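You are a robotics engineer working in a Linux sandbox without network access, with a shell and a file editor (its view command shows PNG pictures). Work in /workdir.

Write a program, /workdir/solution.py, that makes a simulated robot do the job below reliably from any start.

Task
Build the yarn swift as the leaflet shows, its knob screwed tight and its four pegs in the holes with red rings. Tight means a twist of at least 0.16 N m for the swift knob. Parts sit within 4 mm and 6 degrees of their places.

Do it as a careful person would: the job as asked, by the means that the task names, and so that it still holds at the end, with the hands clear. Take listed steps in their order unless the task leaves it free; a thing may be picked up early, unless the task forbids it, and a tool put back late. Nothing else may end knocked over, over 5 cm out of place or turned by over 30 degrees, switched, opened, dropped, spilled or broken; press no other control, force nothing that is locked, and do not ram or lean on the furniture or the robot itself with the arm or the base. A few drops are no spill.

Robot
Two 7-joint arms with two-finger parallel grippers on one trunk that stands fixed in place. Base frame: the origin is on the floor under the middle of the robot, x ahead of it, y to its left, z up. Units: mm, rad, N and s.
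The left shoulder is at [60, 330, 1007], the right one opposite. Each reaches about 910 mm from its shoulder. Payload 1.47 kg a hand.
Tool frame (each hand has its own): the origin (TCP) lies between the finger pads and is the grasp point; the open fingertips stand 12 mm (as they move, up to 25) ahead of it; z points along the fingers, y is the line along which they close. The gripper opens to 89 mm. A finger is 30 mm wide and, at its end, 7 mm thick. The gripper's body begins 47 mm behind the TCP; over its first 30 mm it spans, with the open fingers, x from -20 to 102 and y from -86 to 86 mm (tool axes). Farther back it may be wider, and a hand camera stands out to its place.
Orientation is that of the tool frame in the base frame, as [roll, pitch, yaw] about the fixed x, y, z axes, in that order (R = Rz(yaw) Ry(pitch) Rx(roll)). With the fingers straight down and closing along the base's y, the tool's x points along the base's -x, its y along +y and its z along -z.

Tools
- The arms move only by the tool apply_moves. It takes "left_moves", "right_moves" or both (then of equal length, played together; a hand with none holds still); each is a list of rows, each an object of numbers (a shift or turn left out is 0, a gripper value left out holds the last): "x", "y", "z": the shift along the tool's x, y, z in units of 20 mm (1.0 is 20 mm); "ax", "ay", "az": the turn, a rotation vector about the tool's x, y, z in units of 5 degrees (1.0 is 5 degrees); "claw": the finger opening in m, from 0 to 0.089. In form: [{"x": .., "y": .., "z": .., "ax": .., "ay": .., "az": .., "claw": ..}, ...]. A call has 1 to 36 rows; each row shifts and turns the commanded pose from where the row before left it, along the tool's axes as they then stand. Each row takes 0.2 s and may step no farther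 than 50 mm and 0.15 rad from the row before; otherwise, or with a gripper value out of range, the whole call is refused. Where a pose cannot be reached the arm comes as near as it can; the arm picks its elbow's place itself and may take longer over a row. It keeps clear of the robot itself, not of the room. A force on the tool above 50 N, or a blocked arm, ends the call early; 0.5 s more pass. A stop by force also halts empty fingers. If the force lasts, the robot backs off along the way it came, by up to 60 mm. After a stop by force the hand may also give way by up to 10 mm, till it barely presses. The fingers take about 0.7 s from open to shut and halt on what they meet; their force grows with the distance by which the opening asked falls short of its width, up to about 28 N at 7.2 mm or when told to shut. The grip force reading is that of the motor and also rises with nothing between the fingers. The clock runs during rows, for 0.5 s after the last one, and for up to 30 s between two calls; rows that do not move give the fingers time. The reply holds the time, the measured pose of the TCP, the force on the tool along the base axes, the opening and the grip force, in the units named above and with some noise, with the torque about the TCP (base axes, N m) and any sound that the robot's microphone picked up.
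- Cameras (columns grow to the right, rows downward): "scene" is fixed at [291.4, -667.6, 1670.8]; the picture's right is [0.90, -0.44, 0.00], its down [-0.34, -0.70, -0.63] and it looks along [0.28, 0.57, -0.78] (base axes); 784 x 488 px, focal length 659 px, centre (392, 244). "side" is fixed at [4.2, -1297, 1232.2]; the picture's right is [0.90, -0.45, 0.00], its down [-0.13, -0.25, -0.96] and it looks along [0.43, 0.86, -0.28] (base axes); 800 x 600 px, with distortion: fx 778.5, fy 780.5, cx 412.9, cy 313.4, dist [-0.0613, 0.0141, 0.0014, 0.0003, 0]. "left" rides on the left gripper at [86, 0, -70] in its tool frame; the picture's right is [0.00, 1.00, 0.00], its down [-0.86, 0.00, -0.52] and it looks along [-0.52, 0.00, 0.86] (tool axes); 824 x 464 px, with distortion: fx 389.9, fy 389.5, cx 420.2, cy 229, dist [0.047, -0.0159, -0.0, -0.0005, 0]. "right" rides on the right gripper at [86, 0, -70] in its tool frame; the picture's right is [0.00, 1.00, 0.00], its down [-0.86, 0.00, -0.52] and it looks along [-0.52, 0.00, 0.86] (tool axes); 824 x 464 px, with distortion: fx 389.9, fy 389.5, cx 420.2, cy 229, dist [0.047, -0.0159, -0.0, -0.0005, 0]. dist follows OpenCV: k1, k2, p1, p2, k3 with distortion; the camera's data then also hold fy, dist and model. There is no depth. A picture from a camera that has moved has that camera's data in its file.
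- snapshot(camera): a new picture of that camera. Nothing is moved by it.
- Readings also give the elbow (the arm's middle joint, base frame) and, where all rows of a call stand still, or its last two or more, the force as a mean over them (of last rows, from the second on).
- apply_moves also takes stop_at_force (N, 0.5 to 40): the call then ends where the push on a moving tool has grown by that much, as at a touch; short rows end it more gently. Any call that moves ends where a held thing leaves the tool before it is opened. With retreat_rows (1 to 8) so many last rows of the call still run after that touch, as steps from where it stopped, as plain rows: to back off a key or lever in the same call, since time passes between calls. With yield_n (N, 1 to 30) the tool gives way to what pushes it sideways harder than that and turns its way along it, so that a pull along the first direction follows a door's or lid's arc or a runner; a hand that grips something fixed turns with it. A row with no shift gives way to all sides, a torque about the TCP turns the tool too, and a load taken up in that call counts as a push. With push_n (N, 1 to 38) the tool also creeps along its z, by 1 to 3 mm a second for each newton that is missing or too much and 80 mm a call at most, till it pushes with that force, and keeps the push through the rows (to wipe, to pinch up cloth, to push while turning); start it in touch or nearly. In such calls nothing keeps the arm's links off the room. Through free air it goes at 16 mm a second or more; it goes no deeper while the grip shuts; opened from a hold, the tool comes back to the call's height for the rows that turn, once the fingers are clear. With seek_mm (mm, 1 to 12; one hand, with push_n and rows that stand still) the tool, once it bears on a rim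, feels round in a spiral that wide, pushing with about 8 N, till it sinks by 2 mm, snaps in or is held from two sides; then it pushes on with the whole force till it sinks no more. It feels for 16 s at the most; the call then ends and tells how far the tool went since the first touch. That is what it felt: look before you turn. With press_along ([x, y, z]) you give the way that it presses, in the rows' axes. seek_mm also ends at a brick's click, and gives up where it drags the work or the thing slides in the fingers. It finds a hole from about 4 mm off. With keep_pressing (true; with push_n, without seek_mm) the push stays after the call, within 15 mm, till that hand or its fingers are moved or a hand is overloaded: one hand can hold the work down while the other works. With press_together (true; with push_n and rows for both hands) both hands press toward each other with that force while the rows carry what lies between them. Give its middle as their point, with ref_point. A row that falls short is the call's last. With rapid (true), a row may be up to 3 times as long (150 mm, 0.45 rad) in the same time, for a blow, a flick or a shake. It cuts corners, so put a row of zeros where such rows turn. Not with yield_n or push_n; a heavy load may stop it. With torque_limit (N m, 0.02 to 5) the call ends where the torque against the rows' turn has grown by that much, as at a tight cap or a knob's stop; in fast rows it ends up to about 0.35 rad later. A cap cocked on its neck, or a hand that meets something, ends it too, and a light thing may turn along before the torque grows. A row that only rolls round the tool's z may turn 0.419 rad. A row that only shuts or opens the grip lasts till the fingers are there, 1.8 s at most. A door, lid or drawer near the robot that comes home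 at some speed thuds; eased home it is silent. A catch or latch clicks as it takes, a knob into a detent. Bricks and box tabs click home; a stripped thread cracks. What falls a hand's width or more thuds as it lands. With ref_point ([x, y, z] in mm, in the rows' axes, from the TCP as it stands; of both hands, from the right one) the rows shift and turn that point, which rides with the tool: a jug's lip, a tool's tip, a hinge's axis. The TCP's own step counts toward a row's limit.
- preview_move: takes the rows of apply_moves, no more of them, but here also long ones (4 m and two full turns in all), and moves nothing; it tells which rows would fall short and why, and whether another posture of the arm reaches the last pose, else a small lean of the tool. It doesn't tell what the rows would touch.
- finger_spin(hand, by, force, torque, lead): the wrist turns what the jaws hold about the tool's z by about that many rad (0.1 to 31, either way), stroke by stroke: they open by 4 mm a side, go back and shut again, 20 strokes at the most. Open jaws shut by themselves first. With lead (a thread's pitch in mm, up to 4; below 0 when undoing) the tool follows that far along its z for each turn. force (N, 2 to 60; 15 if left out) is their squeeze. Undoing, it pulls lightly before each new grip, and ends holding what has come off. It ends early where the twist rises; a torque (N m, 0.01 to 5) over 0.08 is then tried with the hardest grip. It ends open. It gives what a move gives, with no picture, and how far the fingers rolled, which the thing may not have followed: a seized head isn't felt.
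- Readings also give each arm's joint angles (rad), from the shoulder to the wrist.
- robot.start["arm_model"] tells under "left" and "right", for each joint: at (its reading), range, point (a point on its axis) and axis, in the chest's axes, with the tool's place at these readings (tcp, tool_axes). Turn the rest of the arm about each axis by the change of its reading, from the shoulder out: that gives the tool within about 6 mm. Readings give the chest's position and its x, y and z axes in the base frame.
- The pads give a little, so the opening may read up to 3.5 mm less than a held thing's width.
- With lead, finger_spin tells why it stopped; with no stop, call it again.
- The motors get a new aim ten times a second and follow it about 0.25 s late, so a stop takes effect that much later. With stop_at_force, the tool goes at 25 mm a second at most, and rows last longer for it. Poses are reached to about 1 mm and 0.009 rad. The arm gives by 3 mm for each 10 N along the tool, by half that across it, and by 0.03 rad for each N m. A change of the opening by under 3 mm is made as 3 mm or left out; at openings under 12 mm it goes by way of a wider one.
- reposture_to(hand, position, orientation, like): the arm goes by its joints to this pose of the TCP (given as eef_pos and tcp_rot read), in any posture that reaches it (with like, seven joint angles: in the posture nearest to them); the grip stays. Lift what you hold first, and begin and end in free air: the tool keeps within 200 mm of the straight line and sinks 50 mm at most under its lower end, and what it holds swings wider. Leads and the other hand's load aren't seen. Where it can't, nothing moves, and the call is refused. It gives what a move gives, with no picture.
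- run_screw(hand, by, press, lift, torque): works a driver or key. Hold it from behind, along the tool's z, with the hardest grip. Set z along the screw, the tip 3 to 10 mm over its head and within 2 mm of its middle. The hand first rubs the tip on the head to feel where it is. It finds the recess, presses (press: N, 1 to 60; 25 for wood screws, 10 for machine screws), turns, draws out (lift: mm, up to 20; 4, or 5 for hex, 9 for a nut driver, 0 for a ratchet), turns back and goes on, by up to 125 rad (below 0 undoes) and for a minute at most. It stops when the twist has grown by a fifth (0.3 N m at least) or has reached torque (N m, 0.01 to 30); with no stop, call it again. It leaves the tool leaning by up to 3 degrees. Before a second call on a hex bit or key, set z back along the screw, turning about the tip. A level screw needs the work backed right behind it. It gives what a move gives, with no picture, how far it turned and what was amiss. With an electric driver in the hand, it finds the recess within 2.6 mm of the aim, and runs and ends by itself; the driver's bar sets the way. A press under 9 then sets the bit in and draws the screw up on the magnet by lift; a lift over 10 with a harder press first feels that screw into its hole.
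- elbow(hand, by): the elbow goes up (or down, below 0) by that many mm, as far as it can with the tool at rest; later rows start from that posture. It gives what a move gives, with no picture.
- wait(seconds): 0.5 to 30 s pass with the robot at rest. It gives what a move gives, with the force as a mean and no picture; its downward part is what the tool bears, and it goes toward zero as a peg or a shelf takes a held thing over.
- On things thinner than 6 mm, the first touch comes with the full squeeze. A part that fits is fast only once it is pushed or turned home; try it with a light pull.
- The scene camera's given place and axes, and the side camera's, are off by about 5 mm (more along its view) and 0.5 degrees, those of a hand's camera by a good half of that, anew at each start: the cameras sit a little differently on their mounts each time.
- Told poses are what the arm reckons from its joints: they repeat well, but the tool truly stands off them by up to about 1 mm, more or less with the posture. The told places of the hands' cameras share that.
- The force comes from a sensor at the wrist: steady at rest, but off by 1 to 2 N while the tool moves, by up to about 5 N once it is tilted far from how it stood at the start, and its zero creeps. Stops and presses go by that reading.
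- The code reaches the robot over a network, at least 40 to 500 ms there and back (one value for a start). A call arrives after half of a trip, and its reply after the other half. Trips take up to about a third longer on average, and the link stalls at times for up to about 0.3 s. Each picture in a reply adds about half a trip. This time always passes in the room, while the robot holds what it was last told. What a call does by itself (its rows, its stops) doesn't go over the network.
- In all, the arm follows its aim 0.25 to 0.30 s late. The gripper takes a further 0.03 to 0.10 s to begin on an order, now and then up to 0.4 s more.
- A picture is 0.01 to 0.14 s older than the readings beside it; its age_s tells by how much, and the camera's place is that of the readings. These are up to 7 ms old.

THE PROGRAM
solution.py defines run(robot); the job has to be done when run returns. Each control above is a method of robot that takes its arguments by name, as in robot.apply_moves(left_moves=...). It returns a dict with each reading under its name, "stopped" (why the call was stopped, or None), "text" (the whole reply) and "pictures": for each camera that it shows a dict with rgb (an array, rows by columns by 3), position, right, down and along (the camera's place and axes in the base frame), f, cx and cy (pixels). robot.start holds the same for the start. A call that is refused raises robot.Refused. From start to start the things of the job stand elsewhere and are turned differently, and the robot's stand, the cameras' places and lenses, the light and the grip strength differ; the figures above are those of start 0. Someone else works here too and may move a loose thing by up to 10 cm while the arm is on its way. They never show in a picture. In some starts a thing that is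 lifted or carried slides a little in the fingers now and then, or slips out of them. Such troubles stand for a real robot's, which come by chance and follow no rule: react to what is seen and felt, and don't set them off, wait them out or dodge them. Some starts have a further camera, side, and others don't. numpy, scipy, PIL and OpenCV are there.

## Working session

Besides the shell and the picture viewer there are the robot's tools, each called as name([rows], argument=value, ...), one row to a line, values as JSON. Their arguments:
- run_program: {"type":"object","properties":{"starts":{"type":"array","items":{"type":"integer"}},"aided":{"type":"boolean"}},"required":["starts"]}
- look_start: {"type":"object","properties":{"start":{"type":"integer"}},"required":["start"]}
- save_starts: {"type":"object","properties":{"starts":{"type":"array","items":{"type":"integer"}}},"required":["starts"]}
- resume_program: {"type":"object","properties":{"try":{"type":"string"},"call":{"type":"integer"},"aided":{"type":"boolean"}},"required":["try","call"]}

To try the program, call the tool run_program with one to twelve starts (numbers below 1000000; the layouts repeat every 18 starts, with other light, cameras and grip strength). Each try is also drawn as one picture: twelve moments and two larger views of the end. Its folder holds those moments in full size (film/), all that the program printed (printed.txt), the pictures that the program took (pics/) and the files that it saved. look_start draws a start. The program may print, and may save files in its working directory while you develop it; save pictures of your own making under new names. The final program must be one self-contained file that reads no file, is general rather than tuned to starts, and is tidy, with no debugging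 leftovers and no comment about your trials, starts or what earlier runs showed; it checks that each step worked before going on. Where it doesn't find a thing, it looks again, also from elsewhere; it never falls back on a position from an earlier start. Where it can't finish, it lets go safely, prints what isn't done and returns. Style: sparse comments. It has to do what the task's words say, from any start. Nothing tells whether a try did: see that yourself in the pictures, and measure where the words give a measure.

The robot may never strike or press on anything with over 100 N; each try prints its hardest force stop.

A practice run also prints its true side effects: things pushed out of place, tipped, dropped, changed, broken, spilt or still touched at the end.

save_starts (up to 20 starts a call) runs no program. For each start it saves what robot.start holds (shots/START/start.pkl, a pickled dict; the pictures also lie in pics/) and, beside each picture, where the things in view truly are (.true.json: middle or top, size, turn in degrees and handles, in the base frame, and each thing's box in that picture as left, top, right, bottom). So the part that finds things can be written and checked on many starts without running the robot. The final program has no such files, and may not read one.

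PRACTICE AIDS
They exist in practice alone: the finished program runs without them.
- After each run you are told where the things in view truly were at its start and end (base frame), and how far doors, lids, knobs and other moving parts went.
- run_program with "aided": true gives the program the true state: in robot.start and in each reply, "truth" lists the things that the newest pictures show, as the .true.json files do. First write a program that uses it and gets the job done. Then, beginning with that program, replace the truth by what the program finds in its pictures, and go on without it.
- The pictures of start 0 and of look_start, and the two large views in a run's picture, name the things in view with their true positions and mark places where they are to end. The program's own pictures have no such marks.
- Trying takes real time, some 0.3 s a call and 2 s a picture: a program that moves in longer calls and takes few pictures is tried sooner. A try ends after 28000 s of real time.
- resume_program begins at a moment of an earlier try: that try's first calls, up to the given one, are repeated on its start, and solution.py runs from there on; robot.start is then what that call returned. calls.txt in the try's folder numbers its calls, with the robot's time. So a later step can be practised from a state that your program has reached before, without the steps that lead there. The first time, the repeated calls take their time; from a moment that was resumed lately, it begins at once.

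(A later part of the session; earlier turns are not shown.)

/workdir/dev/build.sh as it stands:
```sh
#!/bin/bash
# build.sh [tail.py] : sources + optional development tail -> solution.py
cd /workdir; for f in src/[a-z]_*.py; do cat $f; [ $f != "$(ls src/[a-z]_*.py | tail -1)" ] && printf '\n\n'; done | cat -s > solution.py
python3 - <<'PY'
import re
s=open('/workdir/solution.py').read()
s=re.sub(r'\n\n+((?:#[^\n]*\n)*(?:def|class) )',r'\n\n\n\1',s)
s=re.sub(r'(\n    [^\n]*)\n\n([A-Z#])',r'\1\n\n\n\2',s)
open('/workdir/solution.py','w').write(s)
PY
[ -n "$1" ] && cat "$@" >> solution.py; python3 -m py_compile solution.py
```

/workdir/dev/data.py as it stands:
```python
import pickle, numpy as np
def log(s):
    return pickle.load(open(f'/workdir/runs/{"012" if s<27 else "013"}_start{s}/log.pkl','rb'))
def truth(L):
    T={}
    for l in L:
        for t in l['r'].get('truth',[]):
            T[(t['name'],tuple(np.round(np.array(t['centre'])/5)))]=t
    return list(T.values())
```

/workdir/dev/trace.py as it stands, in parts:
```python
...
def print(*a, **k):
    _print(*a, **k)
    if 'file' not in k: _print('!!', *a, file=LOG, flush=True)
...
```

```bash
cd /workdir && sed -n 960,1360p solution.py
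```

```text
        """How much higher the tool must be at each pose for each of these points of it to clear the floor."""
        world = poses[:, None, :3] + points @ facing(*poses.T[3:]).transpose(0, 2, 1)
        return self.grid.read(floor, world) - world[..., 2]

    def route(self, hand, goal):
        """Poses that lead up, across and down to the goal, clear of everything."""
        start = hand.pose
        count = int(np.max(np.abs(goal - start) / [28, 28, np.inf, 7, 7, 7])) + 2
        path = np.linspace(start, goal, count)
        points = np.vstack([hand_points(hand.opening), *(hand.held.bodies() if hand.held else ())])
        need = path[:, 2] + self.lack(self.grid.widen(self.floor(), 20) + 18, path, points).max(1)
        z = np.maximum(ndimage.maximum_filter1d(need, 3), path[:, 2])
        path[:, 2] = np.minimum(np.maximum.accumulate(z), np.maximum.accumulate(z[::-1])[::-1])
        return [path[0], *path, path[-1], goal]


class Planner:
    """Rates the ways in which a hand can hold a part at a given place."""

    def __init__(self, bench, *without):
        floor = bench.floor(*without)
        self.bench, self.floors = bench, {margin: bench.grid.widen(floor, margin) for margin in MARGINS}

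    def rate(self, hand, kind, poses):
        """The cost of each pose. Room round the hand counts most, then reach, then an easy wrist."""
        turns, points = np.abs(poses[:, 3] - hand.azimuth(poses)), hand_points(kind.width + 2 * GAP)
        hits = {margin: np.sum(self.bench.lack(floor, poses, points) > 0, 1) for margin, floor in self.floors.items()}
        cost = 4 * hits[0] + sum(weight * (hits[margin] > 0) for margin, weight in MARGINS.items())
        cost += (turns / 90) ** 2 + 20 * ramp(turns, 120, 150) + np.abs(poses[:, 4]) / 8
        cost += 6 * ramp(apart(poses, hand.shoulder), 380, 250)
        cost += 3 * ramp(hand.spare(raised(poses, self.bench.z + 265 - poses[0, 2])), 15, -25)
        cost += sum(20 * ramp(np.linalg.norm(poses - pose, axis=1), 50, 0) for pose in self.bench.tried)
        return cost + 1000 * (hand.spare(raised(poses, 85)) < 3) + 1000 * (turns > 150)

    def best(self, hand, kind, frame, hold):
        """The lowest cost of a hold, and the part's frame turned to suit it. A long part is best held near its middle."""
        spins = Rotation.from_rotvec(np.outer(kind.turns, UP), degrees=True).as_matrix()
        cost = self.rate(hand, kind, hand.pose_of(Frame(frame.out(spins @ hold.origin), frame.axes @ spins @ hold.axes)))
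        ahead = hold.inverse.origin[0]
        cost += kind.long * (abs(ahead) / 5 + 3 * (ahead < 0) + 15 * (abs(ahead) > 80))
        return cost.min(), Frame(frame.origin, frame.axes @ spins[cost.argmin()])


LOOKOUTS = {'left': [(480, 40, 20), (660, 40, 31), (540, 270, 31)], 'right': [(480, -150, 20), (660, -150, 31), (540, -370, 31)]}
HIGH, MEETING = 1020, (450, 0, 1060)
KNOB_TORQUE = 0.25


class Job:
    def __init__(self, robot):
        self.robot, self.bench = robot, Bench()
        self.hands = [Hand(robot, 'left'), Hand(robot, 'right')]
        self.home, self.tight = None, False

    def other(self, hand):
        return self.hands[hand is self.hands[0]]

    def travel(self, hand, goal, **options):
        if not hand.held and max(hand.pose[2], goal[2]) > HIGH - 10:
            if hand.pose[2] < HIGH - 10:
                hand.move(raised(hand.pose, HIGH - hand.pose[2]))
            hand.swing([*goal[:2], max(goal[2], HIGH), *goal[3:]])
        for _ in range(3):
            poses = self.bench.route(hand, goal) if self.bench.clutter is not None else [goal]
            if not hand.move(*poses, **options):
                return
            self.check_grip(hand)
        raise Trouble(f'the {hand.side} hand does not get through')

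    def park(self, hand):
        pose = np.array([400, 480 * hand.sign, 1040, 0, 0, 0])
        if np.linalg.norm(hand.pose - pose) > 10:
            self.travel(hand, pose)

    def check_grip(self, hand):
        if hand.held and hand.opening < 5:
            name, hand.held = hand.held.kind.name, None
            raise Trouble(f'the {name} has slipped out of the fingers')

    def height(self, hand):
        """How high the held part is above the table."""
        self.check_grip(hand)
        return hand.load.origin[2] - self.bench.z

    def look(self, hand):
        view = hand.look()
        self.check_grip(hand)
        return view.behind(hand.held.on(hand.tool).bodies(1.5)) if hand.held else view

    def look_at(self, hand, part, hold):
        """A look at a part that is to be taken, without the others that stand before it."""
        view = self.look(hand)
        before = np.linalg.norm(part.frame.out(hold.origin) - view.place) - 25
        others = [body for other in self.bench.parts if other is not part for body in other.bodies(1.5)]
        return view.behind(body for body in others if np.linalg.norm(body - view.place, axis=1).min() < before)

    def look_ahead(self, hand):
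        """A look that also finds anew how the part sits in the fingers."""
        view, load, kind = hand.look(), hand.load, hand.held.kind
        self.check_grip(hand)
        if kind.upright is PEG:
            frame = fit([view.unmasked()], kind.shape, load, (FIXED, 2, FIXED, FIXED, FIXED, FIXED), 3)[0]
        else:
            slides = [Frame(load.origin - UP * drop, load.axes) for drop in (0, 4, 8, 12)]
            frame = locate([view], kind, slides, (3, 2, 8, 0.3, 3, 0.5) if kind.long else (1, 2, 8, 0.3, 1, FIXED), 4, 0.33)
        if not frame:
            raise Trouble(f'the {kind.name} has shifted in the fingers')
        hand.held.frame = hand.tool.relative(frame)
        return view.behind(hand.held.on(hand.tool).bodies(1.5))

    def tour(self, stops):
        """Each hand in turn looks from its stops while the other one waits aside."""
        views = []
        for hand in self.hands:
            for pose in stops(hand):
                self.travel(hand, np.r_[pose, 0.0], claw=None if hand.held else 89)
                views.append(self.look(hand))
            self.park(hand)
        return views

    def find_table(self, views):
        """Looks at the bars from all sides, which gives the table's height and the cameras' true mounts."""
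        heights = [end[1, 2] for view in views for end in bar_ends(view)]
        bars = spot_bars(views, np.median(heights) - BAR_H)[:2] if heights else []

        def stops(hand):
            middle = min((bar.origin for bar in bars), key=lambda p: apart(p, hand.shoulder))
            spot = hand.shoulder + way(hand.azimuth(middle)) * np.clip(apart(middle, hand.shoulder), 380, 550)
            return [(*spot[:2], middle[2] + 230, hand.azimuth(middle) + turn, 0) for turn in (-100, 0, 100)]
        if bars:
            views += self.tour(stops)
            rough = calibrate(views, bars[0].origin[2])
            self.bench.z = rough and calibrate(views, rough)

    def survey(self):
        """Looks over the table, and again with the cameras turned aside while anything is missing."""
        bench, views = self.bench, []
        for turn in (0, 55, -55):
            views += self.tour(lambda hand: [(x, y, HIGH, turn, tilt) for x, y, tilt in LOOKOUTS[hand.side]])
            if bench.z is None:
                self.find_table(views)
            found = bench.z is not None and bench.follow_swift(views)
            if found and bench.take_stock(views):
                break
        if not found:
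            raise Trouble('the base or the arms of the swift are not seen')

    def ease(self, planner, kind, frame):
        """The cost of the best way for either hand to hold a part here."""
        return min(planner.best(hand, kind, frame, hold)[0] for hand in self.hands for hold in holds(kind))

    def plan_cross(self):
        """Settles on the turn of the cross that keeps it clear of the pegs, the knob and the leaflet, with its holes in reach."""
        bench, planner = self.bench, Planner(self.bench)
        tall = bench.floor(*(part for part in bench.loose if part.kind.upright is LOWER)) > bench.z + LOWER.seat - 6
        for part in bench.loose:
            tall |= bench.grid.cover(part.bodies()[0]) & (part.kind is KNOB)

        def cost(option):
            holes = [arm.carry(Frame([RED, 0, PEG.seat])) for arm in option.arms()]
            return 600 / (option.gap(tall) + 4) + sum(self.ease(planner, PEG, hole) for hole in holes)
        bench.swift = min((bench.turned(yaw - bench.swift.yaw) for yaw in range(0, 90, 5)), key=cost).swift

    def make_room(self, part):
        """Has the cross turned aside, as far as it is free to turn, if it keeps the hands from this part."""
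        bench = self.bench
        tall = bench.floor(*bench.built) > bench.z + LOWER.seat - 6

        def cost(turn):
            planner = Planner(bench.turned(turn), part)
            covered = bench.grid.read(planner.floors[4], part.frame.out(part.kind.points)).max() > bench.z + LOWER.seat
            return self.ease(planner, part.kind, part.frame) + 100 * covered + abs(turn) / 10
        if bench.count(LOWER) and cost(0) > 40:
            least = np.clip(bench.gap(tall), 4, 7)
            sweeps = (itertools.takewhile(lambda turn: bench.turned(turn).gap(tall) >= least, range(step, 11 * step, step))
                      for step in (5, -5))
            turn = min(itertools.chain([0], *sweeps), key=cost)
            if cost(turn) < cost(0) - 40:
                self.turn_cross(turn)

    def turn_cross(self, by):
        """Straddles one of its arms with the open fingers and pushes it round."""
        bench, planner = self.bench, Planner(self.bench, *self.bench.built[:4])
        arms = [part.frame.yaw + side for part in bench.built if part.kind.long for side in (0, 180)]
        turns = np.linspace(0, by + 4 * np.sign(by), 8)
        arcs = [(hand, np.array([hand.pose_of(bench.turned(arm + turn).swift.lifted(LOWER.seat).carry(hold)) for turn in turns]))
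                for hand in self.hands for arm in arms for hold in holds(LOWER) if abs(hold.origin[0]) > 80]
        hand, poses = min(arcs, key=lambda arc: planner.rate(arc[0], LOWER, arc[1]).max())
        self.park(self.other(hand))
        self.travel(hand, raised(poses[0], 40), claw=LOWER.width + 2 * GAP)
        if not hand.sink(40, 6):
            hand.move(*poses, poses[-1], stop_at_force=8)
        hand.shift(UP * 70)
        bench.swift = bench.turned(by).swift
        raise Trouble('the cross had to be turned aside')

    def choose(self, parts, seats=()):
        """One of these loose parts, with the hand and hold that suit both its place now and a seat."""
        bench, kind = self.bench, parts[0].kind
        ways, planner = list(itertools.product(self.hands, holds(kind))), Planner(bench, *bench.built[:4])
        puts = [[planner.best(hand, kind, bench.swift.carry(seat), hold)[0] for hand, hold in ways] for seat in seats]
        planners = {part: Planner(bench, part) for part in parts}
        picks = [[planners[part].best(hand, kind, part.frame, hold) for hand, hold in ways] for part in parts]
        costs = np.array([[cost for cost, _ in row] for row in picks])[:, None] + (puts or 0)
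        pairs = zip(*linear_sum_assignment(costs.min(2)))
        i, j = min(pairs, key=lambda pair: costs[pair].min() + apart(parts[pair[0]].frame.origin, bench.swift.origin) / 8)
        k = costs[i, j].argmin()
        if costs[i, j, k] > 1000:
            raise Trouble(f'the {kind.name} or its seat is out of reach')
        parts[i].frame = picks[i][k][1]
        return parts[i], *ways[k], seats[j:j + 1]

    def reach(self, hand, part, hold):
        """Brings the open fingers round a part, and makes sure at the end that it is still there."""
        kind, up = part.kind, part.frame.axes[:, 2]
        self.bench.tried.append(hand.pose_of(part.frame.carry(hold)))
        self.travel(hand, hand.pose_of(part.frame.lifted(80).carry(hold)), claw=kind.width + 2 * GAP)
        frame = locate([self.look_at(hand, part, hold)], kind, [part.frame], least=0.4)
        if not frame:
            raise Trouble(f'the {kind.name} is not where it was')
        part.frame = frame
        hand.settle(frame.lifted(80).carry(hold))
        hand.sink(80, 6, up=up)
        if frame.into(hand.tool.origin)[2] > hold.origin[2] + 4 or not stands_at(self.look_at(hand, part, hold), kind, frame):
            hand.shift(up * 70)
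            raise Trouble(f'the {kind.name} is not between the fingers')

    def grasp(self, hand, part, hold):
        self.reach(hand, part, hold)
        hand.grip(0)
        if abs(hand.opening - part.kind.width + 1) > 4:
            self.let_go(hand, part.kind, part.frame.axes[:, 2])
            raise Trouble(f'the fingers do not close squarely on the {part.kind.name}')
        hand.held = Part(part.kind, Frame(hand.tool.into(part.frame.origin) * [1, 0, 1], hold.axes.T))

    def pick(self, hand, part, hold):
        self.park(self.other(hand))
        self.grasp(hand, part, hold)
        if part.kind.upright is PEG or not self.home:
            self.home = part.frame
        self.bench.loose.remove(part)
        hand.shift(UP * 30, 5)
        self.check_grip(hand)

    def let_go(self, hand, kind, up=UP):
        hand.held = None
        hand.grip(kind.width + 2 * GAP)
        hand.shift(up * 70)

    def put_back(self, hand):
        kind, hold = hand.held.kind, hand.held.frame.inverse
        frame = Planner(self.bench).best(hand, kind, self.home, hold)[1]
        self.travel(hand, raised(hand.pose_of(frame.carry(hold)), 50))
        hand.sink(58, 5)
        self.let_go(hand, kind)

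    def tip_over(self, hand):
        """Lays a fallen ring or knob down with the hand tilted far back, so that it comes to rest on its next side."""
        kind = hand.held.kind.upright
        hand.held = Part(kind, Frame(hand.held.middle, facing(0, 50).T).lifted(-kind.height / 2))
        self.put_back(hand)
        raise Trouble(f'the {kind.name} had to be turned over')

    def hand_over(self, giver):
        """Rights a fallen bar or peg: both hands lean toward each other, and the free one takes it from what is to be its top."""
        taker, lying = self.other(giver), giver.held.kind
        kind, top = lying.upright, lying.lay.axes[:, 2]
        half = np.arccos(np.clip(top[2], -1, 1)) / 2
        sides = [(0, side * giver.sign * np.sin(half), np.cos(half)) for side in (1, -1)]
        axes = Rotation.align_vectors([*sides, (1, 0, 0)], [UP, top, giver.held.frame.axes[0]], [1, 1, 0.01])[0].as_matrix()
        self.travel(giver, giver.pose_of(Frame(MEETING, axes).carry(giver.held.frame.inverse)))
        self.look_ahead(giver)
        frame, planner = giver.load.carry(lying.lay), Planner(self.bench, *self.bench.built[:4])
        seats, options = [self.bench.swift.carry(seat) for seat in self.bench.seats()], []
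        for hold in holds(kind):
            cost, turned = planner.best(taker, kind, frame, hold)
            if abs(giver.tool.into(turned.out(hold.origin))[0]) > 40:
                options.append((cost + min(planner.best(taker, kind, seat, hold)[0] for seat in seats), turned, hold))
        _, frame, hold = min(options, key=lambda option: option[0])
        self.grasp(taker, Part(kind, frame), hold)
        self.let_go(giver, lying, giver.load.axes[:, 2])
        self.park(giver)
        return taker

    def present(self, hand, seat, above):
        """Brings the held part well over its seat, looks at both, and gives the tool's frame for this height above the seat."""
        bench, kind = self.bench, hand.held.kind
        cost, frame = Planner(bench, *bench.built[:4]).best(hand, kind, bench.swift.carry(seat), hand.held.frame.inverse)
        if cost > 1000:
            raise Trouble(f'the seat of the {kind.name} is out of reach')
        turned = bench.swift.relative(frame)
        for _ in range(3):
            before = bench.swift.carry(turned)
            self.travel(hand, hand.pose_of(before.lifted(above + 20).carry(hand.held.frame.inverse)))
            if not bench.follow_swift([self.look_ahead(hand)], seat.yaw):
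                raise Trouble('the swift is not where it was')
            frame = bench.swift.carry(turned)
            if apart(frame.origin, before.origin) < 12:
                return frame.lifted(above).carry(hand.held.frame.inverse)
        raise Trouble('the swift does not stay put')

    def thread(self, hand, seat):
        """Lowers a ring or a bar down the spindle, feeling lightly for the way wherever it catches."""
        kind = hand.held.kind
        for _ in range(4):
            hand.settle(self.present(hand, seat, STUD_H + 5 - kind.seat), hand.held.frame.origin)
            for feel in (True, True, False):
                hand.sink(self.height(hand) - kind.seat + 4, 2.5, 1.2)
                if self.height(hand) < kind.seat + 4:
                    return
                if feel:
                    hand.press(3 if kind.long else 6, seek_mm=2)
            hand.shift(UP * (STUD_H + 10 - self.height(hand)), 4)
        raise Trouble(f'the {kind.name} does not go down the spindle')

    def screw(self, hand, seat):
        """Sets the knob on the stud and starts it; it is let go only once it holds against a light pull."""
        for attempt in range(4):
            hand.settle(self.present(hand, seat, STUD_H + 8 - KNOB.seat), hand.held.frame.origin)
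            free = hand.force[2]
            hand.sink(16, 4)
            if attempt:
                hand.press(6, seek_mm=3)
            hand.move(hand.pose - [0, 0, 0, 50, 0, 0], push_n=4)
            start = self.height(hand)
            while self.height(hand) < start + 3 and not hand.shift(UP):
                if hand.force[2] < free - 1.5:
                    return self.tighten(hand)
            hand.shift(UP * 12, 3)
        raise Trouble('the knob does not go onto the stud')

    def tighten(self, hand):
        heading, hand.held = hand.pose[3], None
        hand.grip(KNOB.width + 2 * GAP)
        for _ in range(9):
            hand.move([*hand.aim.origin, heading, 0, 0])
            hand.spin(by=2 * np.pi, force=15, torque=KNOB_TORQUE, lead=1)
            if hand.reply['stopped']:
                break
        self.tight = 'rose to the torque' in str(hand.reply['stopped'])
        if not self.tight:
            self.let_go(hand, KNOB)
            raise Trouble('the knob does not come tight')

    def plug(self, hand, seat):
        """Lands the peg's tenon just outside the hole and slides it inward till it drops in."""
        for across in (0, 2, -2, 0, 3.5, -3.5):
            goal = self.present(hand, seat, TENON_H + 20)
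            hole = self.bench.swift.carry(seat).lifted(TENON_H)
            hand.settle(Frame(goal.origin + hole.axes @ [3, across, 0], goal.axes), hand.held.frame.origin)
            free = hand.force

            def tip():
                self.check_grip(hand)
                return hole.into(hand.load.origin)

            def felt():
                return (hand.force - free) @ hole.axes
            hand.shift(-UP * 22.5, 2, stop_at_force=6)
            while felt()[2] < 1.6 and tip()[2] > -10 and not hand.shift(-UP * 0.8):
                pass
            if tip()[2] > 1:
                hand.held.frame.origin -= tip()[2] * hand.tool.axes[2]
            while felt()[2] > 1.0 and felt()[0] < 3.5 and tip()[0] > -3.5 and not hand.shift(hole.axes @ [-0.7, 0, 0]):
                pass
            hand.sink(tip()[2] + TENON_H + 5, 4)
            if tip()[2] < 1.5 - TENON_H:
                hand.shift(UP * max(0, -1 - TENON_H - tip()[2]))
                return
            hand.shift(UP * 20, 4)
        raise Trouble('the peg does not go into its hole')

    def fetch(self, kind):
        """Gets a part of this kind upright into a hand. Gives the hand and the seats that are meant for it."""
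        bench = self.bench
        for hand in self.hands:
            if hand.held:
                return hand, bench.seats()
        parts = [part for part in bench.loose if part.kind.upright is kind]
        if not parts:
            raise Trouble(f'no {kind.name} is seen lying about')
        fallen = [part for part in parts if part.kind is not kind]
        part, hand, hold, seats = self.choose(fallen[:1]) if fallen else self.choose(parts, bench.seats())
        self.make_room(part)
        self.pick(hand, part, hold)
        if fallen and not part.kind.long:
            self.tip_over(hand)
        return (self.hand_over(hand), bench.seats()) if fallen else (hand, seats)

    def add(self, kind):
        """Puts the next part on the swift and looks that it sits."""
        bench = self.bench
        if kind is LOWER:
            self.plan_cross()
        hand, seats = self.fetch(kind)
        hold, planner = hand.held.frame.inverse, Planner(bench, *bench.built[:4])
        seat = min(seats, key=lambda seat: planner.best(hand, kind, bench.swift.carry(seat), hold)[0])
        {KNOB: self.screw, PEG: self.plug}.get(kind, self.thread)(hand, seat)
        self.let_go(hand, kind)
        bench.built.append(Part(kind, seat))
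        bench.tried, self.home = [], None
```

```bash
cd /workdir && sed -n 150,420p runs/052_start125/calls.txt | awk '{printf "%s %s %s | ", $1,$2,$4} END {print ""}'; ls runs/052_start125/pics | grep png | tr '\n' ' ' | cut -c1-3000; cat dev/trace.py dev/pics.py dev/tr.sh
```

```text
150 261.9 apply_moves | 151 264.1 apply_moves | 152 265.3 apply_moves | 153 267.4 apply_moves | 154 268.7 apply_moves | 155 269.9 apply_moves | 156 271.2 apply_moves | 157 272.7 apply_moves | 158 273.5 apply_moves | 159 302.6 finger_spin | 160 303.5 apply_moves | 161 332.3 finger_spin | 162 333.1 apply_moves | 163 361.9 finger_spin | 164 362.8 apply_moves | 165 391.9 finger_spin | 166 392.7 apply_moves | 167 421.8 finger_spin | 168 422.8 apply_moves | 169 458.2 finger_spin | 170 459.1 apply_moves | 171 461.2 apply_moves | 172 462.3 wait | 173 462.4 snapshot | 174 466.0 apply_moves | 175 467.1 wait | 176 467.2 snapshot | 177 468.6 apply_moves | 178 469.8 apply_moves | 179 477.9 apply_moves | 180 479.7 apply_moves | 181 480.8 wait | 182 481.0 snapshot | 183 482.1 apply_moves | 184 484.4 apply_moves | 185 487.1 apply_moves | 186 488.2 wait | 187 488.3 snapshot | 188 489.7 apply_moves | 189 491.0 apply_moves | 190 494.4 apply_moves | 191 495.7 apply_moves | 192 496.9 apply_moves | 193 498.2 apply_moves | 194 499.4 apply_moves | 195 500.7 apply_moves | 196 501.9 apply_moves | 197 504.4 apply_moves | 198 505.7 apply_moves | 199 506.7 apply_moves | 200 508.8 apply_moves | 201 509.9 wait | 202 510.0 snapshot | 203 511.5 apply_moves | 204 513.1 reposture_to | 205 514.8 apply_moves | 206 516.8 reposture_to | 207 519.3 apply_moves | 208 520.4 wait | 209 520.5 snapshot | 210 521.9 apply_moves | 211 529.7 apply_moves | 212 531.6 apply_moves | 213 532.7 wait | 214 532.9 snapshot | 215 534.2 apply_moves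 | 216 536.5 apply_moves | 217 539.9 apply_moves | 218 541.1 wait | 219 541.2 snapshot | 220 546.6 apply_moves | 221 551.3 apply_moves | 222 552.4 wait | 223 552.5 snapshot | 224 555.5 apply_moves | 225 556.6 wait | 226 556.7 snapshot | 227 559.1 apply_moves | 228 561.8 reposture_to | 229 564.2 apply_moves | 230 566.6 reposture_to | 231 568.8 apply_moves | 232 569.9 wait | 233 570.1 snapshot | 234 571.5 reposture_to | 235 573.1 apply_moves | 236 574.3 wait | 237 574.4 snapshot | 238 576.9 reposture_to | 239 579.4 apply_moves | 240 580.5 wait | 241 580.7 snapshot | 242 582.5 reposture_to | 243 584.2 apply_moves | 244 587.0 reposture_to | 245 589.8 apply_moves | 246 590.9 wait | 247 591.0 snapshot | 248 592.5 reposture_to | 249 594.1 apply_moves | 250 595.3 wait | 251 595.5 snapshot | 252 597.5 reposture_to | 253 599.2 apply_moves | 254 600.3 wait | 255 600.4 snapshot | 256 602.3 reposture_to | 257 604.0 apply_moves | 258 610.5 reposture_to | 259 612.2 apply_moves | 260 613.3 wait | 261 613.4 snapshot | 262 615.3 reposture_to | 263 616.9 apply_moves | 264 618.0 wait | 265 618.2 snapshot | 266 620.4 reposture_to | 267 622.0 apply_moves | 268 623.1 wait | 269 623.3 snapshot | 270 626.4 reposture_to | 271 628.1 apply_moves | 272 630.6 reposture_to | 273 632.2 apply_moves | 274 633.3 wait | 275 633.4 snapshot | 276 635.0 reposture_to | 277 636.6 apply_moves | 278 637.8 wait | 279 637.9 snapshot | 280 640.5 reposture_to | 281 642.2 apply_moves | 282 643.3 wait | 283 643.4 snapshot | 284 645.6 reposture_to | 285 647.2 apply_moves | 286 657.2 reposture_to | 287 659.7 apply_moves | 288 660.9 wait | 289 661.0 snapshot | 290 662.5 reposture_to | 291 664.1 apply_moves | 292 665.3 wait | 293 665.4 snapshot | 294 668.0 reposture_to | 295 670.4 apply_moves | 296 671.6 wait | 297 671.7 snapshot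 | 298 673.7 reposture_to | 299 675.4 apply_moves | 300 678.5 reposture_to | 301 680.2 apply_moves | 302 681.3 wait | 303 681.4 snapshot | 304 683.9 reposture_to | 305 685.6 apply_moves | 306 686.7 wait | 307 686.8 snapshot | 308 689.7 reposture_to | 309 691.4 apply_moves | 310 692.5 wait | 311 692.6 snapshot | 312 695.5 reposture_to | 313 697.2 apply_moves | 314 707.9 reposture_to | 315 710.6 apply_moves | 316 711.7 wait | 317 711.8 snapshot | 318 713.3 apply_moves | 319 714.5 apply_moves | 320 722.4 apply_moves | 321 724.5 apply_moves | 322 725.6 wait | 323 725.7 snapshot | 324 727.1 apply_moves | 325 729.3 apply_moves | 326 732.4 apply_moves | 327 733.5 wait | 328 733.6 snapshot | 329 735.0 apply_moves | 330 736.2 apply_moves | 331 739.7 apply_moves | 332 741.0 apply_moves | 333 742.2 apply_moves | 334 743.5 apply_moves | 335 744.7 apply_moves | 336 746.0 apply_moves | 337 747.2 apply_moves | 338 748.5 apply_moves | 339 750.9 apply_moves | 340 752.2 apply_moves | 341 753.2 apply_moves | 342 755.3 apply_moves | 343 756.5 wait | 344 756.6 snapshot | 345 758.0 apply_moves | 346 759.9 reposture_to | 347 761.6 apply_moves | 348 764.4 reposture_to | 349 767.1 apply_moves | 350 768.2 wait | 351 768.3 snapshot | 352 769.7 apply_moves | 353 777.6 apply_moves | 354 779.4 apply_moves | 355 780.5 wait | 356 780.6 snapshot | 357 782.0 apply_moves | 358 784.2 apply_moves | 359 788.3 apply_moves | 360 789.6 wait | 361 789.7 snapshot | 362 795.3 apply_moves | 363 800.0 apply_moves | 364 801.1 wait | 365 801.2 snapshot | 366 804.2 apply_moves | 367 805.3 wait | 368 805.4 snapshot | 369 808.7 apply_moves | 370 809.9 wait | 371 810.0 snapshot | 372 813.1 apply_moves | 373 815.9 reposture_to | 374 818.7 apply_moves | 375 819.8 wait | 376 820.0 snapshot | 377 821.4 reposture_to | 378 823.1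 apply_moves | 379 824.2 wait | 380 824.3 snapshot | 381 826.2 reposture_to | 382 827.9 apply_moves | 383 829.0 wait | 384 829.1 snapshot | 385 831.0 reposture_to | 386 832.6 apply_moves | 387 839.9 apply_moves | 388 841.0 wait | 389 841.1 snapshot | 390 844.0 apply_moves | 391 845.1 wait | 392 845.2 snapshot | 393 848.6 apply_moves | 394 849.7 wait | 395 849.8 snapshot | 396 852.9 apply_moves | 397 854.7 reposture_to | 398 856.4 apply_moves | 399 857.5 wait | 400 857.6 snapshot | 401 859.1 reposture_to | 402 860.8 apply_moves | 403 861.9 wait | 404 862.0 snapshot | 405 863.9 reposture_to | 406 865.5 apply_moves | 407 866.6 wait | 408 866.8 snapshot | 409 868.9 reposture_to | 410 870.5 apply_moves | 411 880.6 apply_moves | 412 882.5 reposture_to | 413 884.2 apply_moves | 414 887.2 reposture_to | 415 890.2 apply_moves | 416 891.3 wait | 417 891.4 snapshot | 418 893.0 reposture_to | 419 894.7 apply_moves | 420 895.8 wait | 
000_left.png 000_right.png 000_scene.png 000_side.png 010_left.png 014_left.png 019_left.png 026_right.png 031_right.png 035_right.png 043_left.png 046_left.png 050_left.png 059_right.png 063_right.png 066_right.png 075_left.png 082_left.png 088_left.png 100_left.png 104_left.png 110_left.png 116_left.png 129_left.png 137_right.png 143_right.png 149_right.png 162_right.png 166_right.png 173_right.png 178_right.png 209_right.png 212_right.png 218_right.png 224_right.png 239_right.png 247_left.png 252_left.png 258_left.png 262_left.png 265_left.png 273_left.png 277_left.png 281_left.png 287_right.png 291_right.png 296_right.png 302_left.png 306_left.png 310_left.png 317_right.png 321_right.png 325_right.png 331_left.png 335_left.png 340_left.png 346_right.png 350_right.png 354_right.png 361_right.png 367_right.png 372_right.png 389_right.png 396_left.png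 401_left.png 407_left.png 411_left.png 414_left.png 417_left.png 422_right.png 426_right.png 430_right.png 436_left.png 439_left.png 442_left.png 447_right.png 451_right.png 455_right.png 465_left.png 469_left.png 473_left.png 479_right.png 483_right.png 487_right.png 494_left.png 498_left.png 502_left.png 508_right.png 512_right.png 516_right.png 522_left.png 527_left.png 531_left.png 537_right.png 541_right.png 545_right.png 551_left.png 555_left.png 560_left.png 566_right.png 570_right.png 574_right.png 580_left.png 584_left.png 588_left.png 595_right.png 599_right.png 603_right.png 609_left.png 613_left.png 617_left.png 623_right.png 627_right.png 632_right.png 638_left.png 642_left.png 646_left.png 652_right.png 656_right.png 660_right.png 667_left.png 671_left.png 675_left.png 681_right.png 685_right.png 689_right.png 695_left.png 699_left.png 703_left.png 710_right.png 714_right.png 718_right.png 724_right.png 731_left.png 735_left.png 739_left.png 746_right.png 750_right.png 754_right.png 760_left.png 764_left.png 768_left.png 774_right.png 778_right.png 782_right.png 789_left.png 793_left.png 797_left.png 803_right.png 807_right.png 811_right.png 817_left.png 821_left.png 825_left.png 831_right.png 836_right.png 840_right.png 846_left.png 850_left.png 854_left.png 860_right.png 864_right.png 868_right.png 874_left.png 878_left.png 882_left.png 889_right.png 893_right.png 897_right.png 903_left.png 907_left.png 911_left.png 917_right.png 921_right.png 925_right.png 932_left.png 936_left.png 940_left.png 946_right.png 950_right.png 954_right.png 960_left.png 964_left.png 968_left.png 974_right.png 978_right.png 982_right.png 


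# ---- development trace ----
import pickle, sys
np.set_printoptions(suppress=True, precision=1, linewidth=250)
LOG = open('trace.txt', 'w')
STATE = dict(calls=0, pics=0, looks=[])
def log(*a): print(*a, file=LOG, flush=True)
def tag(kind): return kind.name + ('' if kind is kind.upright else '/%d' % LAYS[kind.upright].index(kind))
class Spy:
    def __init__(self, robot): self.r = robot; self.start = robot.start; self.Refused = robot.Refused; self.truth = []
    def __getattr__(self, name):
        def call(**k):
            out = getattr(self.r, name)(**k); STATE['calls'] += 1
            if 'truth' in out and name == 'snapshot': self.truth = out['truth']
            if name == 'snapshot': STATE['pics'] += 1; STATE['pic'] = out['pictures'][k['camera']]
            if name in ('apply_moves', 'finger_spin'):
                side = k.get('hand') or ('left' if 'left_moves' in k else 'right')
                opts = {a: b for a, b in k.items() if not a.endswith('moves') and a not in ('press_along', 'hand')}
                extra = [l for l in out['text'].split('\n') if not l.startswith(('left_', 'right_', 'chest', 't:', 'stopped')) and l.strip() and 'joints allow' not in l]
                log('  #%d %.0fs %s' % (STATE['calls'], out['t'], side[0]), np.array(out[side + '_eef_pos']), 'F', np.array(out.get(side + '_mean force', out[side + '_contact_force'])), 'op', out[side + '_opening'], opts or '', (out['stopped'] or '').replace('the force on the tool changed by as much as was asked','FORCE').replace('stopped in ','').split('; the commanded')[0][:160], ' | '.join(extra)[:260])
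            return out
        return call
def traced(cls, name):
    inner = getattr(cls, name)
    def outer(self, *a, **k):
        log(f'> {name}', *[getattr(x, 'side', None) or getattr(x, 'name', None) or '' for x in a], '(after call %d)' % STATE['calls'])
        return inner(self, *a, **k)
    setattr(cls, name, outer)
for n in ('survey', 'add', 'pick', 'present', 'let_go', 'put_back', 'hand_over', 'tighten'): traced(Job, n)
_look = Hand.look
def look(self):
    v = _look(self); T = self.robot.truth
    STATE['looks'].append(dict(pic={k: x for k, x in STATE['pic'].items() if k != 'rgb'}, side=self.side, call=STATE['calls'], tool=(self.tool.origin, self.tool.axes), opening=self.opening, mount=self.camera.mount, table=self.camera.table, truth=T,
        held=self.held and (tag(self.held.kind), self.held.frame.origin, self.held.frame.axes), z=JOB.bench.z, swift=JOB.bench.swift and (JOB.bench.swift.origin, JOB.bench.swift.yaw)))
    note = ''
    if self.held and T:
        c = self.load.out(UP * self.held.kind.height / 2); t = min(T, key=lambda t: np.linalg.norm(t['centre'] - c))
        note = f"held {t['name']} off(tool) {(t['centre'] - c) @ self.tool.axes} tilt {t['tilt']}"
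    log('  pic', STATE['pics'], 'call', STATE['calls'], note, 'j', self.read('joint angles'))
    return v
Hand.look = look
_fit = fit
def fit(views, shape, frame, slack, reach):
    out = _fit(views, shape, frame, slack, reach)
    if getattr(shape, '__name__', '').endswith('shape') and slack is not NUDGED: log('    fit', tag(shape.__self__), len(views), out[0].origin, '%.1f' % out[0].yaw, 'moved', frame.into(out[0].origin), 'lean %.1f' % np.degrees(np.arccos(min(1, out[0].axes[2, 2]))), '%d/%d' % out[1:])
    return out
_print = print
def print(*a, **k):
    _print(*a, **k)
    if 'file' not in k: _print('!!', *a, file=LOG, flush=True)
_ahead = Job.look_ahead
def look_ahead(self, hand):
    before = hand.held.frame; v = _ahead(self, hand); d = before.relative(hand.held.frame)
    log('    in hand', d.origin, Rotation.from_matrix(d.axes).as_rotvec(degrees=True)); return v
Job.look_ahead = look_ahead
_init = Job.__init__
def init(self, robot):
    global JOB
    JOB = self; _init(self, Spy(robot))
Job.__init__ = init
_main = run
def run(robot):
    try: _main(robot)
    finally: pickle.dump(STATE['looks'], open('looks.pkl', 'wb'))
_agree = agreement
def agreement(views, shape, frame):
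    out = _agree(views, shape, frame); met, vis = np.transpose(out); log('      agree', 'marks' if shape.__name__ != 'shape' else '', '%.2f' % np.max(met / (vis + 15)), '%.0f' % (met.sum() - 0.3 * vis.sum()), '%d/%d' % (met.sum(), vis.sum())); return out
_stock = Bench.take_stock
def take_stock(self, views):
    out = _stock(self, views); log('= stock', len(views), len(self.built), [(tag(p.kind), p.middle.round().tolist(), round(p.frame.yaw)) for p in self.loose]); return out
Bench.take_stock = take_stock
_swing = Hand.swing
def swing(self, pose):
    t, j = self.reply['t'], self.read('joint angles'); out = _swing(self, pose)
    log('  swing', self.side, out, np.array(pose), j, '->', self.read('joint angles'), '%.0fs' % (self.reply['t'] - t), 'off', self.tool.origin - self.aim.origin, self.reply['stopped'] or ''); return out
Hand.swing = swing
import sys
UPTO='g'
exec(open('dev/off.py').read())
ims=[]
for a in sys.argv[1:]:
    run,ns=a.split(':'); L=looks(run)
    for n in map(int,ns.split(',')):
        l=L[n-1]; v=view_of(l,mask=False); tool=Frame(*l['tool'])
        items=[(KINDS[l['held'][0]].shape,tool.carry(Frame(*l['held'][1:])))] if l['held'] else []
        im=draw(v,items,1); cv2.putText(im,f'{run} {n}',(5,20),0,0.6,(255,255,255),2); ims.append(im)
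        print(run,n,[(t['name'],np.round(t['centre'],1).tolist(),t['tilt']) for t in l['truth'] if any(k in t['name'] for k in ('arm','knob','base'))])
sheet(ims,2)
#!/bin/bash
# tr.sh run from to : trace without surveys
awk '/^> survey/{print; skip=1} /^> add|^!!|^= stock/{skip=0} !skip' /workdir/runs/$1*/trace.txt | sed -n "/$2/,/${3:-NEVER}/p" | sed "s/ hand)//; s/{'stop_at_force': \([0-9]*\)}/S\1/; s/  */ /g; s/\[ /[/g" | cut -c1-${W:-210}
```

```bash
cd /workdir && python3 - <<'E'
import cv2, numpy as np, os, glob
fs=sorted(glob.glob('runs/052_start125/pics/*.png'))[4:]
calls=[int(l.split()[0]) for l in open('runs/052_start125/calls.txt') if 'snapshot' in l]
m=dict(zip(calls,fs)); print(len(calls),len(fs))
sel=[209,214,219,223,226,233,356,361,365,368,371,376]
ims=[]
for c in sel:
    im=cv2.imread(m[c]); cv2.putText(im,f'call {c} {os.path.basename(m[c])}',(5,22),0,0.7,(255,255,255),2); ims.append(cv2.resize(im,None,fx=.75,fy=.75))
cv2.imwrite('v/a.png',np.vstack([np.hstack(ims[i:i+3]) for i in range(0,12,3)]))
E
sed -n 214,230p runs/052_start125/calls.txt
```

```text
183 183
214 532.9 s snapshot
215 534.2 s apply_moves
216 536.5 s apply_moves
217 539.9 s apply_moves
218 541.1 s wait
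219 541.2 s snapshot
220 546.6 s apply_moves
221 551.3 s apply_moves
222 552.4 s wait
223 552.5 s snapshot
224 555.5 s apply_moves
225 556.6 s wait
226 556.7 s snapshot
227 559.1 s apply_moves
228 561.8 s reposture_to
229 564.2 s apply_moves
230 566.6 s reposture_to
```

View /workdir/v/a.png

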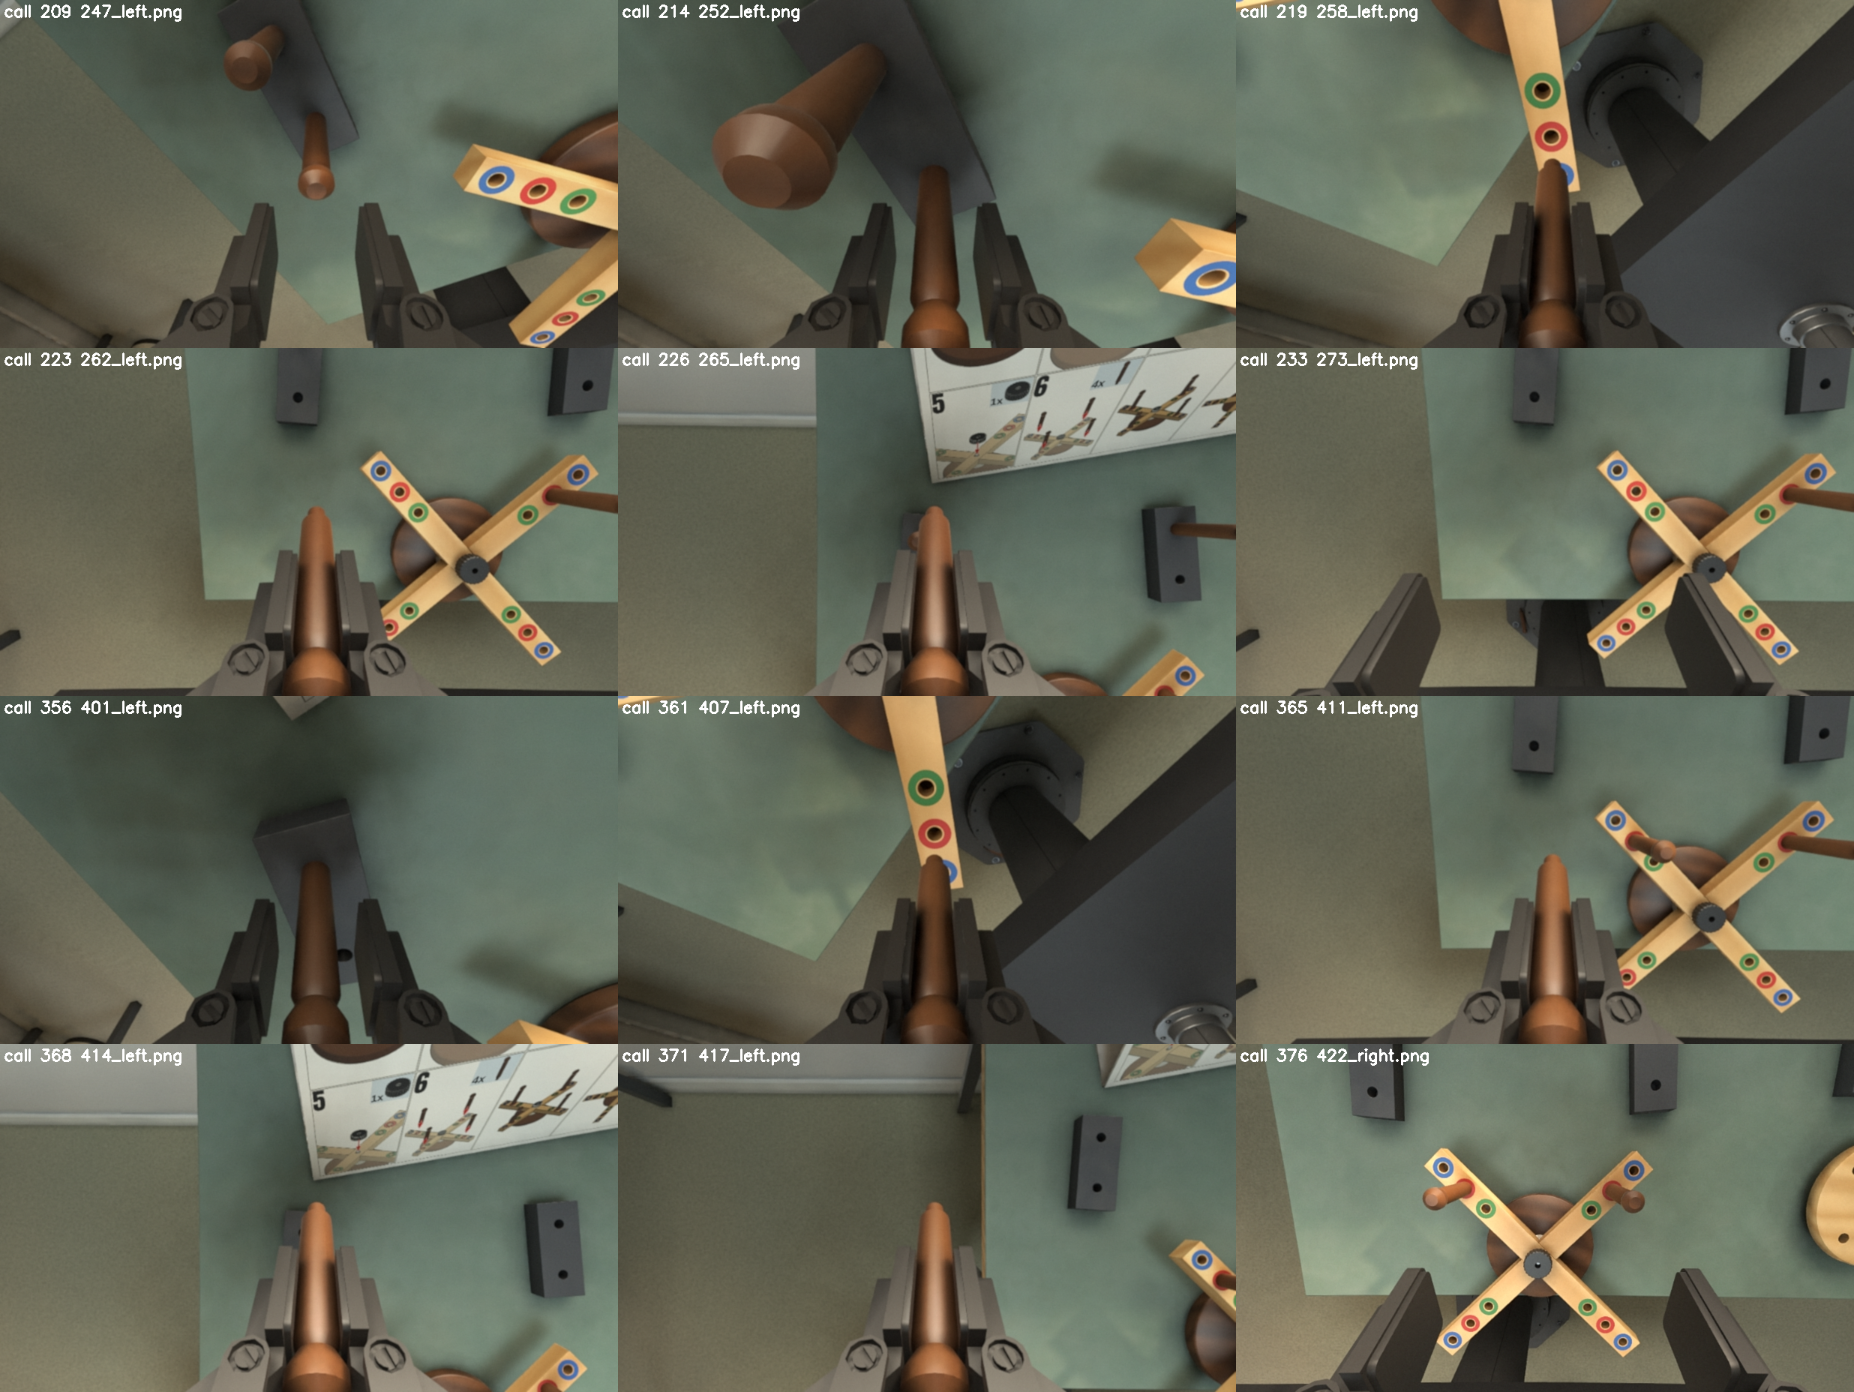

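```bash
cd /workdir && cp -r src old/src_v9 && dev/build.sh dev/trace.py && cat dev/off.py && cat dev/sum.sh
```

```text
import sys,time,glob; sys.path.insert(0,'dev')
from data import *
for f in sorted(glob.glob('src/[a-%s]_*.py'%globals().get('UPTO','f'))): exec(open(f).read())
np.set_printoptions(suppress=True,precision=2,linewidth=200)
CAMERA_AT = np.array([86.0, 0.0, -70.0]); CAMERA_AXES = np.array([[0, 1, 0], [-0.8555, 0, -0.5178], [-0.5178, 0, 0.8555]])
def mkview(pic,cam,op=88.8):
    v=View(pic,cam); axes=v.told[1].T@CAMERA_AXES; tool=Frame(v.told[0]-axes@CAMERA_AT,axes); v.rgb=pic['rgb']
    return v.behind(map(tool.out,finger_bodies(op)))
import pickle,os
from PIL import Image
def looks(run):
    """Views of a traced run."""
    d=sorted(glob.glob(f'runs/{run}*'))[0]; L=pickle.load(open(d+'/looks.pkl','rb'))
    files=[f for f in sorted(glob.glob(d+'/pics/*.png'),key=lambda f:int(os.path.basename(f).split('_')[0])) if not os.path.basename(f).startswith('000')][-len(L):]
    assert len(files)==len(L),(len(files),len(L))
    for l,f in zip(L,files): l['file']=f
    return L
KINDS={k.name:k for k in (BASE,RING,LOWER,UPPER,KNOB,PEG)}|{'%s/%d'%(k.name,i):f for k in LAYS for i,f in enumerate(LAYS[k])}
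def tag(kind): return kind.name + ('' if kind is kind.upright else '/%d' % LAYS[kind.upright].index(kind))
def view_of(l,L=None,mask=True):
    cam=Camera(); cam.mount=l['mount'] if L is None else [m['mount'] for m in L if m['side']==l['side']][-1]; cam.table=l['table']
    rgb=np.array(Image.open(l['file']).convert('RGB')); v=View(dict(l['pic'],rgb=rgb),cam); tool=Frame(*l['tool']); v.rgb=rgb
    v=v.behind(map(tool.out,finger_bodies(l['opening'])))
    if mask and l['held']: v=v.behind(Part(KINDS[l['held'][0]],tool.carry(Frame(*l['held'][1:]))).bodies(1.5))
    return v
def draw(v,items,scale=2,crop=None):
    im=cv2.resize((v.rgb[...,::-1]*(0.7+0.3*v.clear[...,None])).astype(np.uint8),None,fx=scale,fy=scale,interpolation=cv2.INTER_CUBIC); pts=[]
    for shape,frame in items:
        for _,p,_,_ in shape(frame.into(v.place)):
            for uv in v.project(frame.out(p)):
                uv=uv*scale+(scale-1)/2; pts.append(uv); cv2.circle(im,tuple(np.round(uv*8).astype(int)),9,(0,255,255),-1,cv2.LINE_AA,3)
    if crop:
        c=np.clip(np.median(pts,0).astype(int),crop,np.array(im.shape[1::-1])-crop); im=im[c[1]-crop:c[1]+crop,c[0]-crop:c[0]+crop]
    return im
def sheet(ims,cols,name='v/a.png'):
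    ims=list(ims)+[np.zeros_like(ims[0])]*(-len(ims)%cols)
    cv2.imwrite(name,np.vstack([np.hstack(ims[i:i+cols]) for i in range(0,len(ims),cols)]))
#!/bin/bash
# sum.sh RUN : printed lines, slides and seeks of each start of a run
for d in /workdir/runs/$1*; do echo "== $(basename $d) seeks $(grep -c seek_mm $d/trace.txt) presents $(grep -c '> present' $d/trace.txt)"; grep -n -e '^!!' -e 'left the tool' $d/trace.txt | cut -c1-150; grep 'held .* off(tool)' $d/trace.txt | python3 -c "
import sys,re
last=None
for l in sys.stdin:
    m=re.search(r'call (\d+) held (.*) off\(tool\) \[(.*)\] tilt (\d+)',l); v=[float(x) for x in m[3].split()]
    if (max(map(abs,v))>2.4 or int(m[4])>1) and m[2]!=last: print('   slide',m[1],m[2],v,m[4]); last=m[2]
"; done
```

run_program(starts=[125], aided=true)

```text
start 125: the program ran to its end; ended at 865 s after 416 calls; force stops 0; side effects: none; picture: runs/053_start125/film.png
truly, at the start (base frame, mm): swift base middle [419.0, -134.0, 758.0], turned 79.0 degrees; bearing ring middle [519.0, 0.0, 728.0], turned 80.0 degrees; lower swift arm middle [544.0, 148.0, 730.0], turned 6.0 degrees; upper swift arm middle [540.0, -334.0, 730.0], turned -3.0 degrees; swift peg middle [610.0, 62.0, 783.0], turned -94.0 degrees; swift peg middle [674.0, 57.0, 783.0], turned -94.0 degrees; swift peg middle [620.0, -271.0, 783.0], turned -86.0 degrees; swift peg middle [684.0, -266.0, 783.0], turned -86.0 degrees; swift knob middle [640.0, -431.0, 729.0], turned -120.0 degrees; peg block middle [642.0, 59.0, 732.0], turned -94.0 degrees; peg block middle [652.0, -268.0, 732.0], turned -86.0 degrees; braiding stand leg middle [630.0, -521.0, 821.0], turned -90.0 degrees; braiding stand top middle [480.0, -555.0,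 743.0], turned -90.0 degrees; braiding stand leg middle [690.0, -521.0, 821.0], turned -90.0 degrees; rest block middle [480.0, -555.0, 727.0], turned -90.0 degrees; braiding stand leg middle [630.0, -589.0, 821.0], turned -90.0 degrees
truly, at the end (base frame, mm): swift base middle [418.0, -134.0, 758.0], turned 75.0 degrees; bearing ring middle [418.0, -134.0, 758.0], turned 74.0 degrees; lower swift arm middle [418.0, -134.0, 776.0], turned -38.0 degrees; upper swift arm middle [418.0, -134.0, 776.0], turned 52.0 degrees; swift peg middle [346.0, -226.0, 825.0], turned -94.0 degrees; swift peg middle [326.0, -62.0, 825.0], turned -132.0 degrees; swift peg middle [491.0, -42.0, 825.0], turned -58.0 degrees; swift peg middle [511.0, -205.0, 825.0], turned -94.0 degrees; swift knob middle [418.0, -134.0, 796.0], turned -116.0 degrees; braiding stand top middle [480.0, -555.0, 743.0], turned -90.0 degrees; braiding stand leg middle [630.0, -521.0, 821.0], turned -90.0 degrees; rest block middle [480.0, -555.0, 727.0], turned -90.0 degrees; braiding stand leg middle [630.0, -589.0, 821.0], turned -90.0 degrees; braiding stand leg middle [690.0, -521.0, 821.0], turned -90.0 degrees; braiding stand leg middle [690.0, -589.0, 821.0], turned -90.0 degrees; large counterweight middle [415.0, -730.0, 726.0], turned -90.0 degrees
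Setback: the upper arm has slipped out of the fingers.
The swift is built, its knob is tight and its four pegs are in the red-ringed holes.
```

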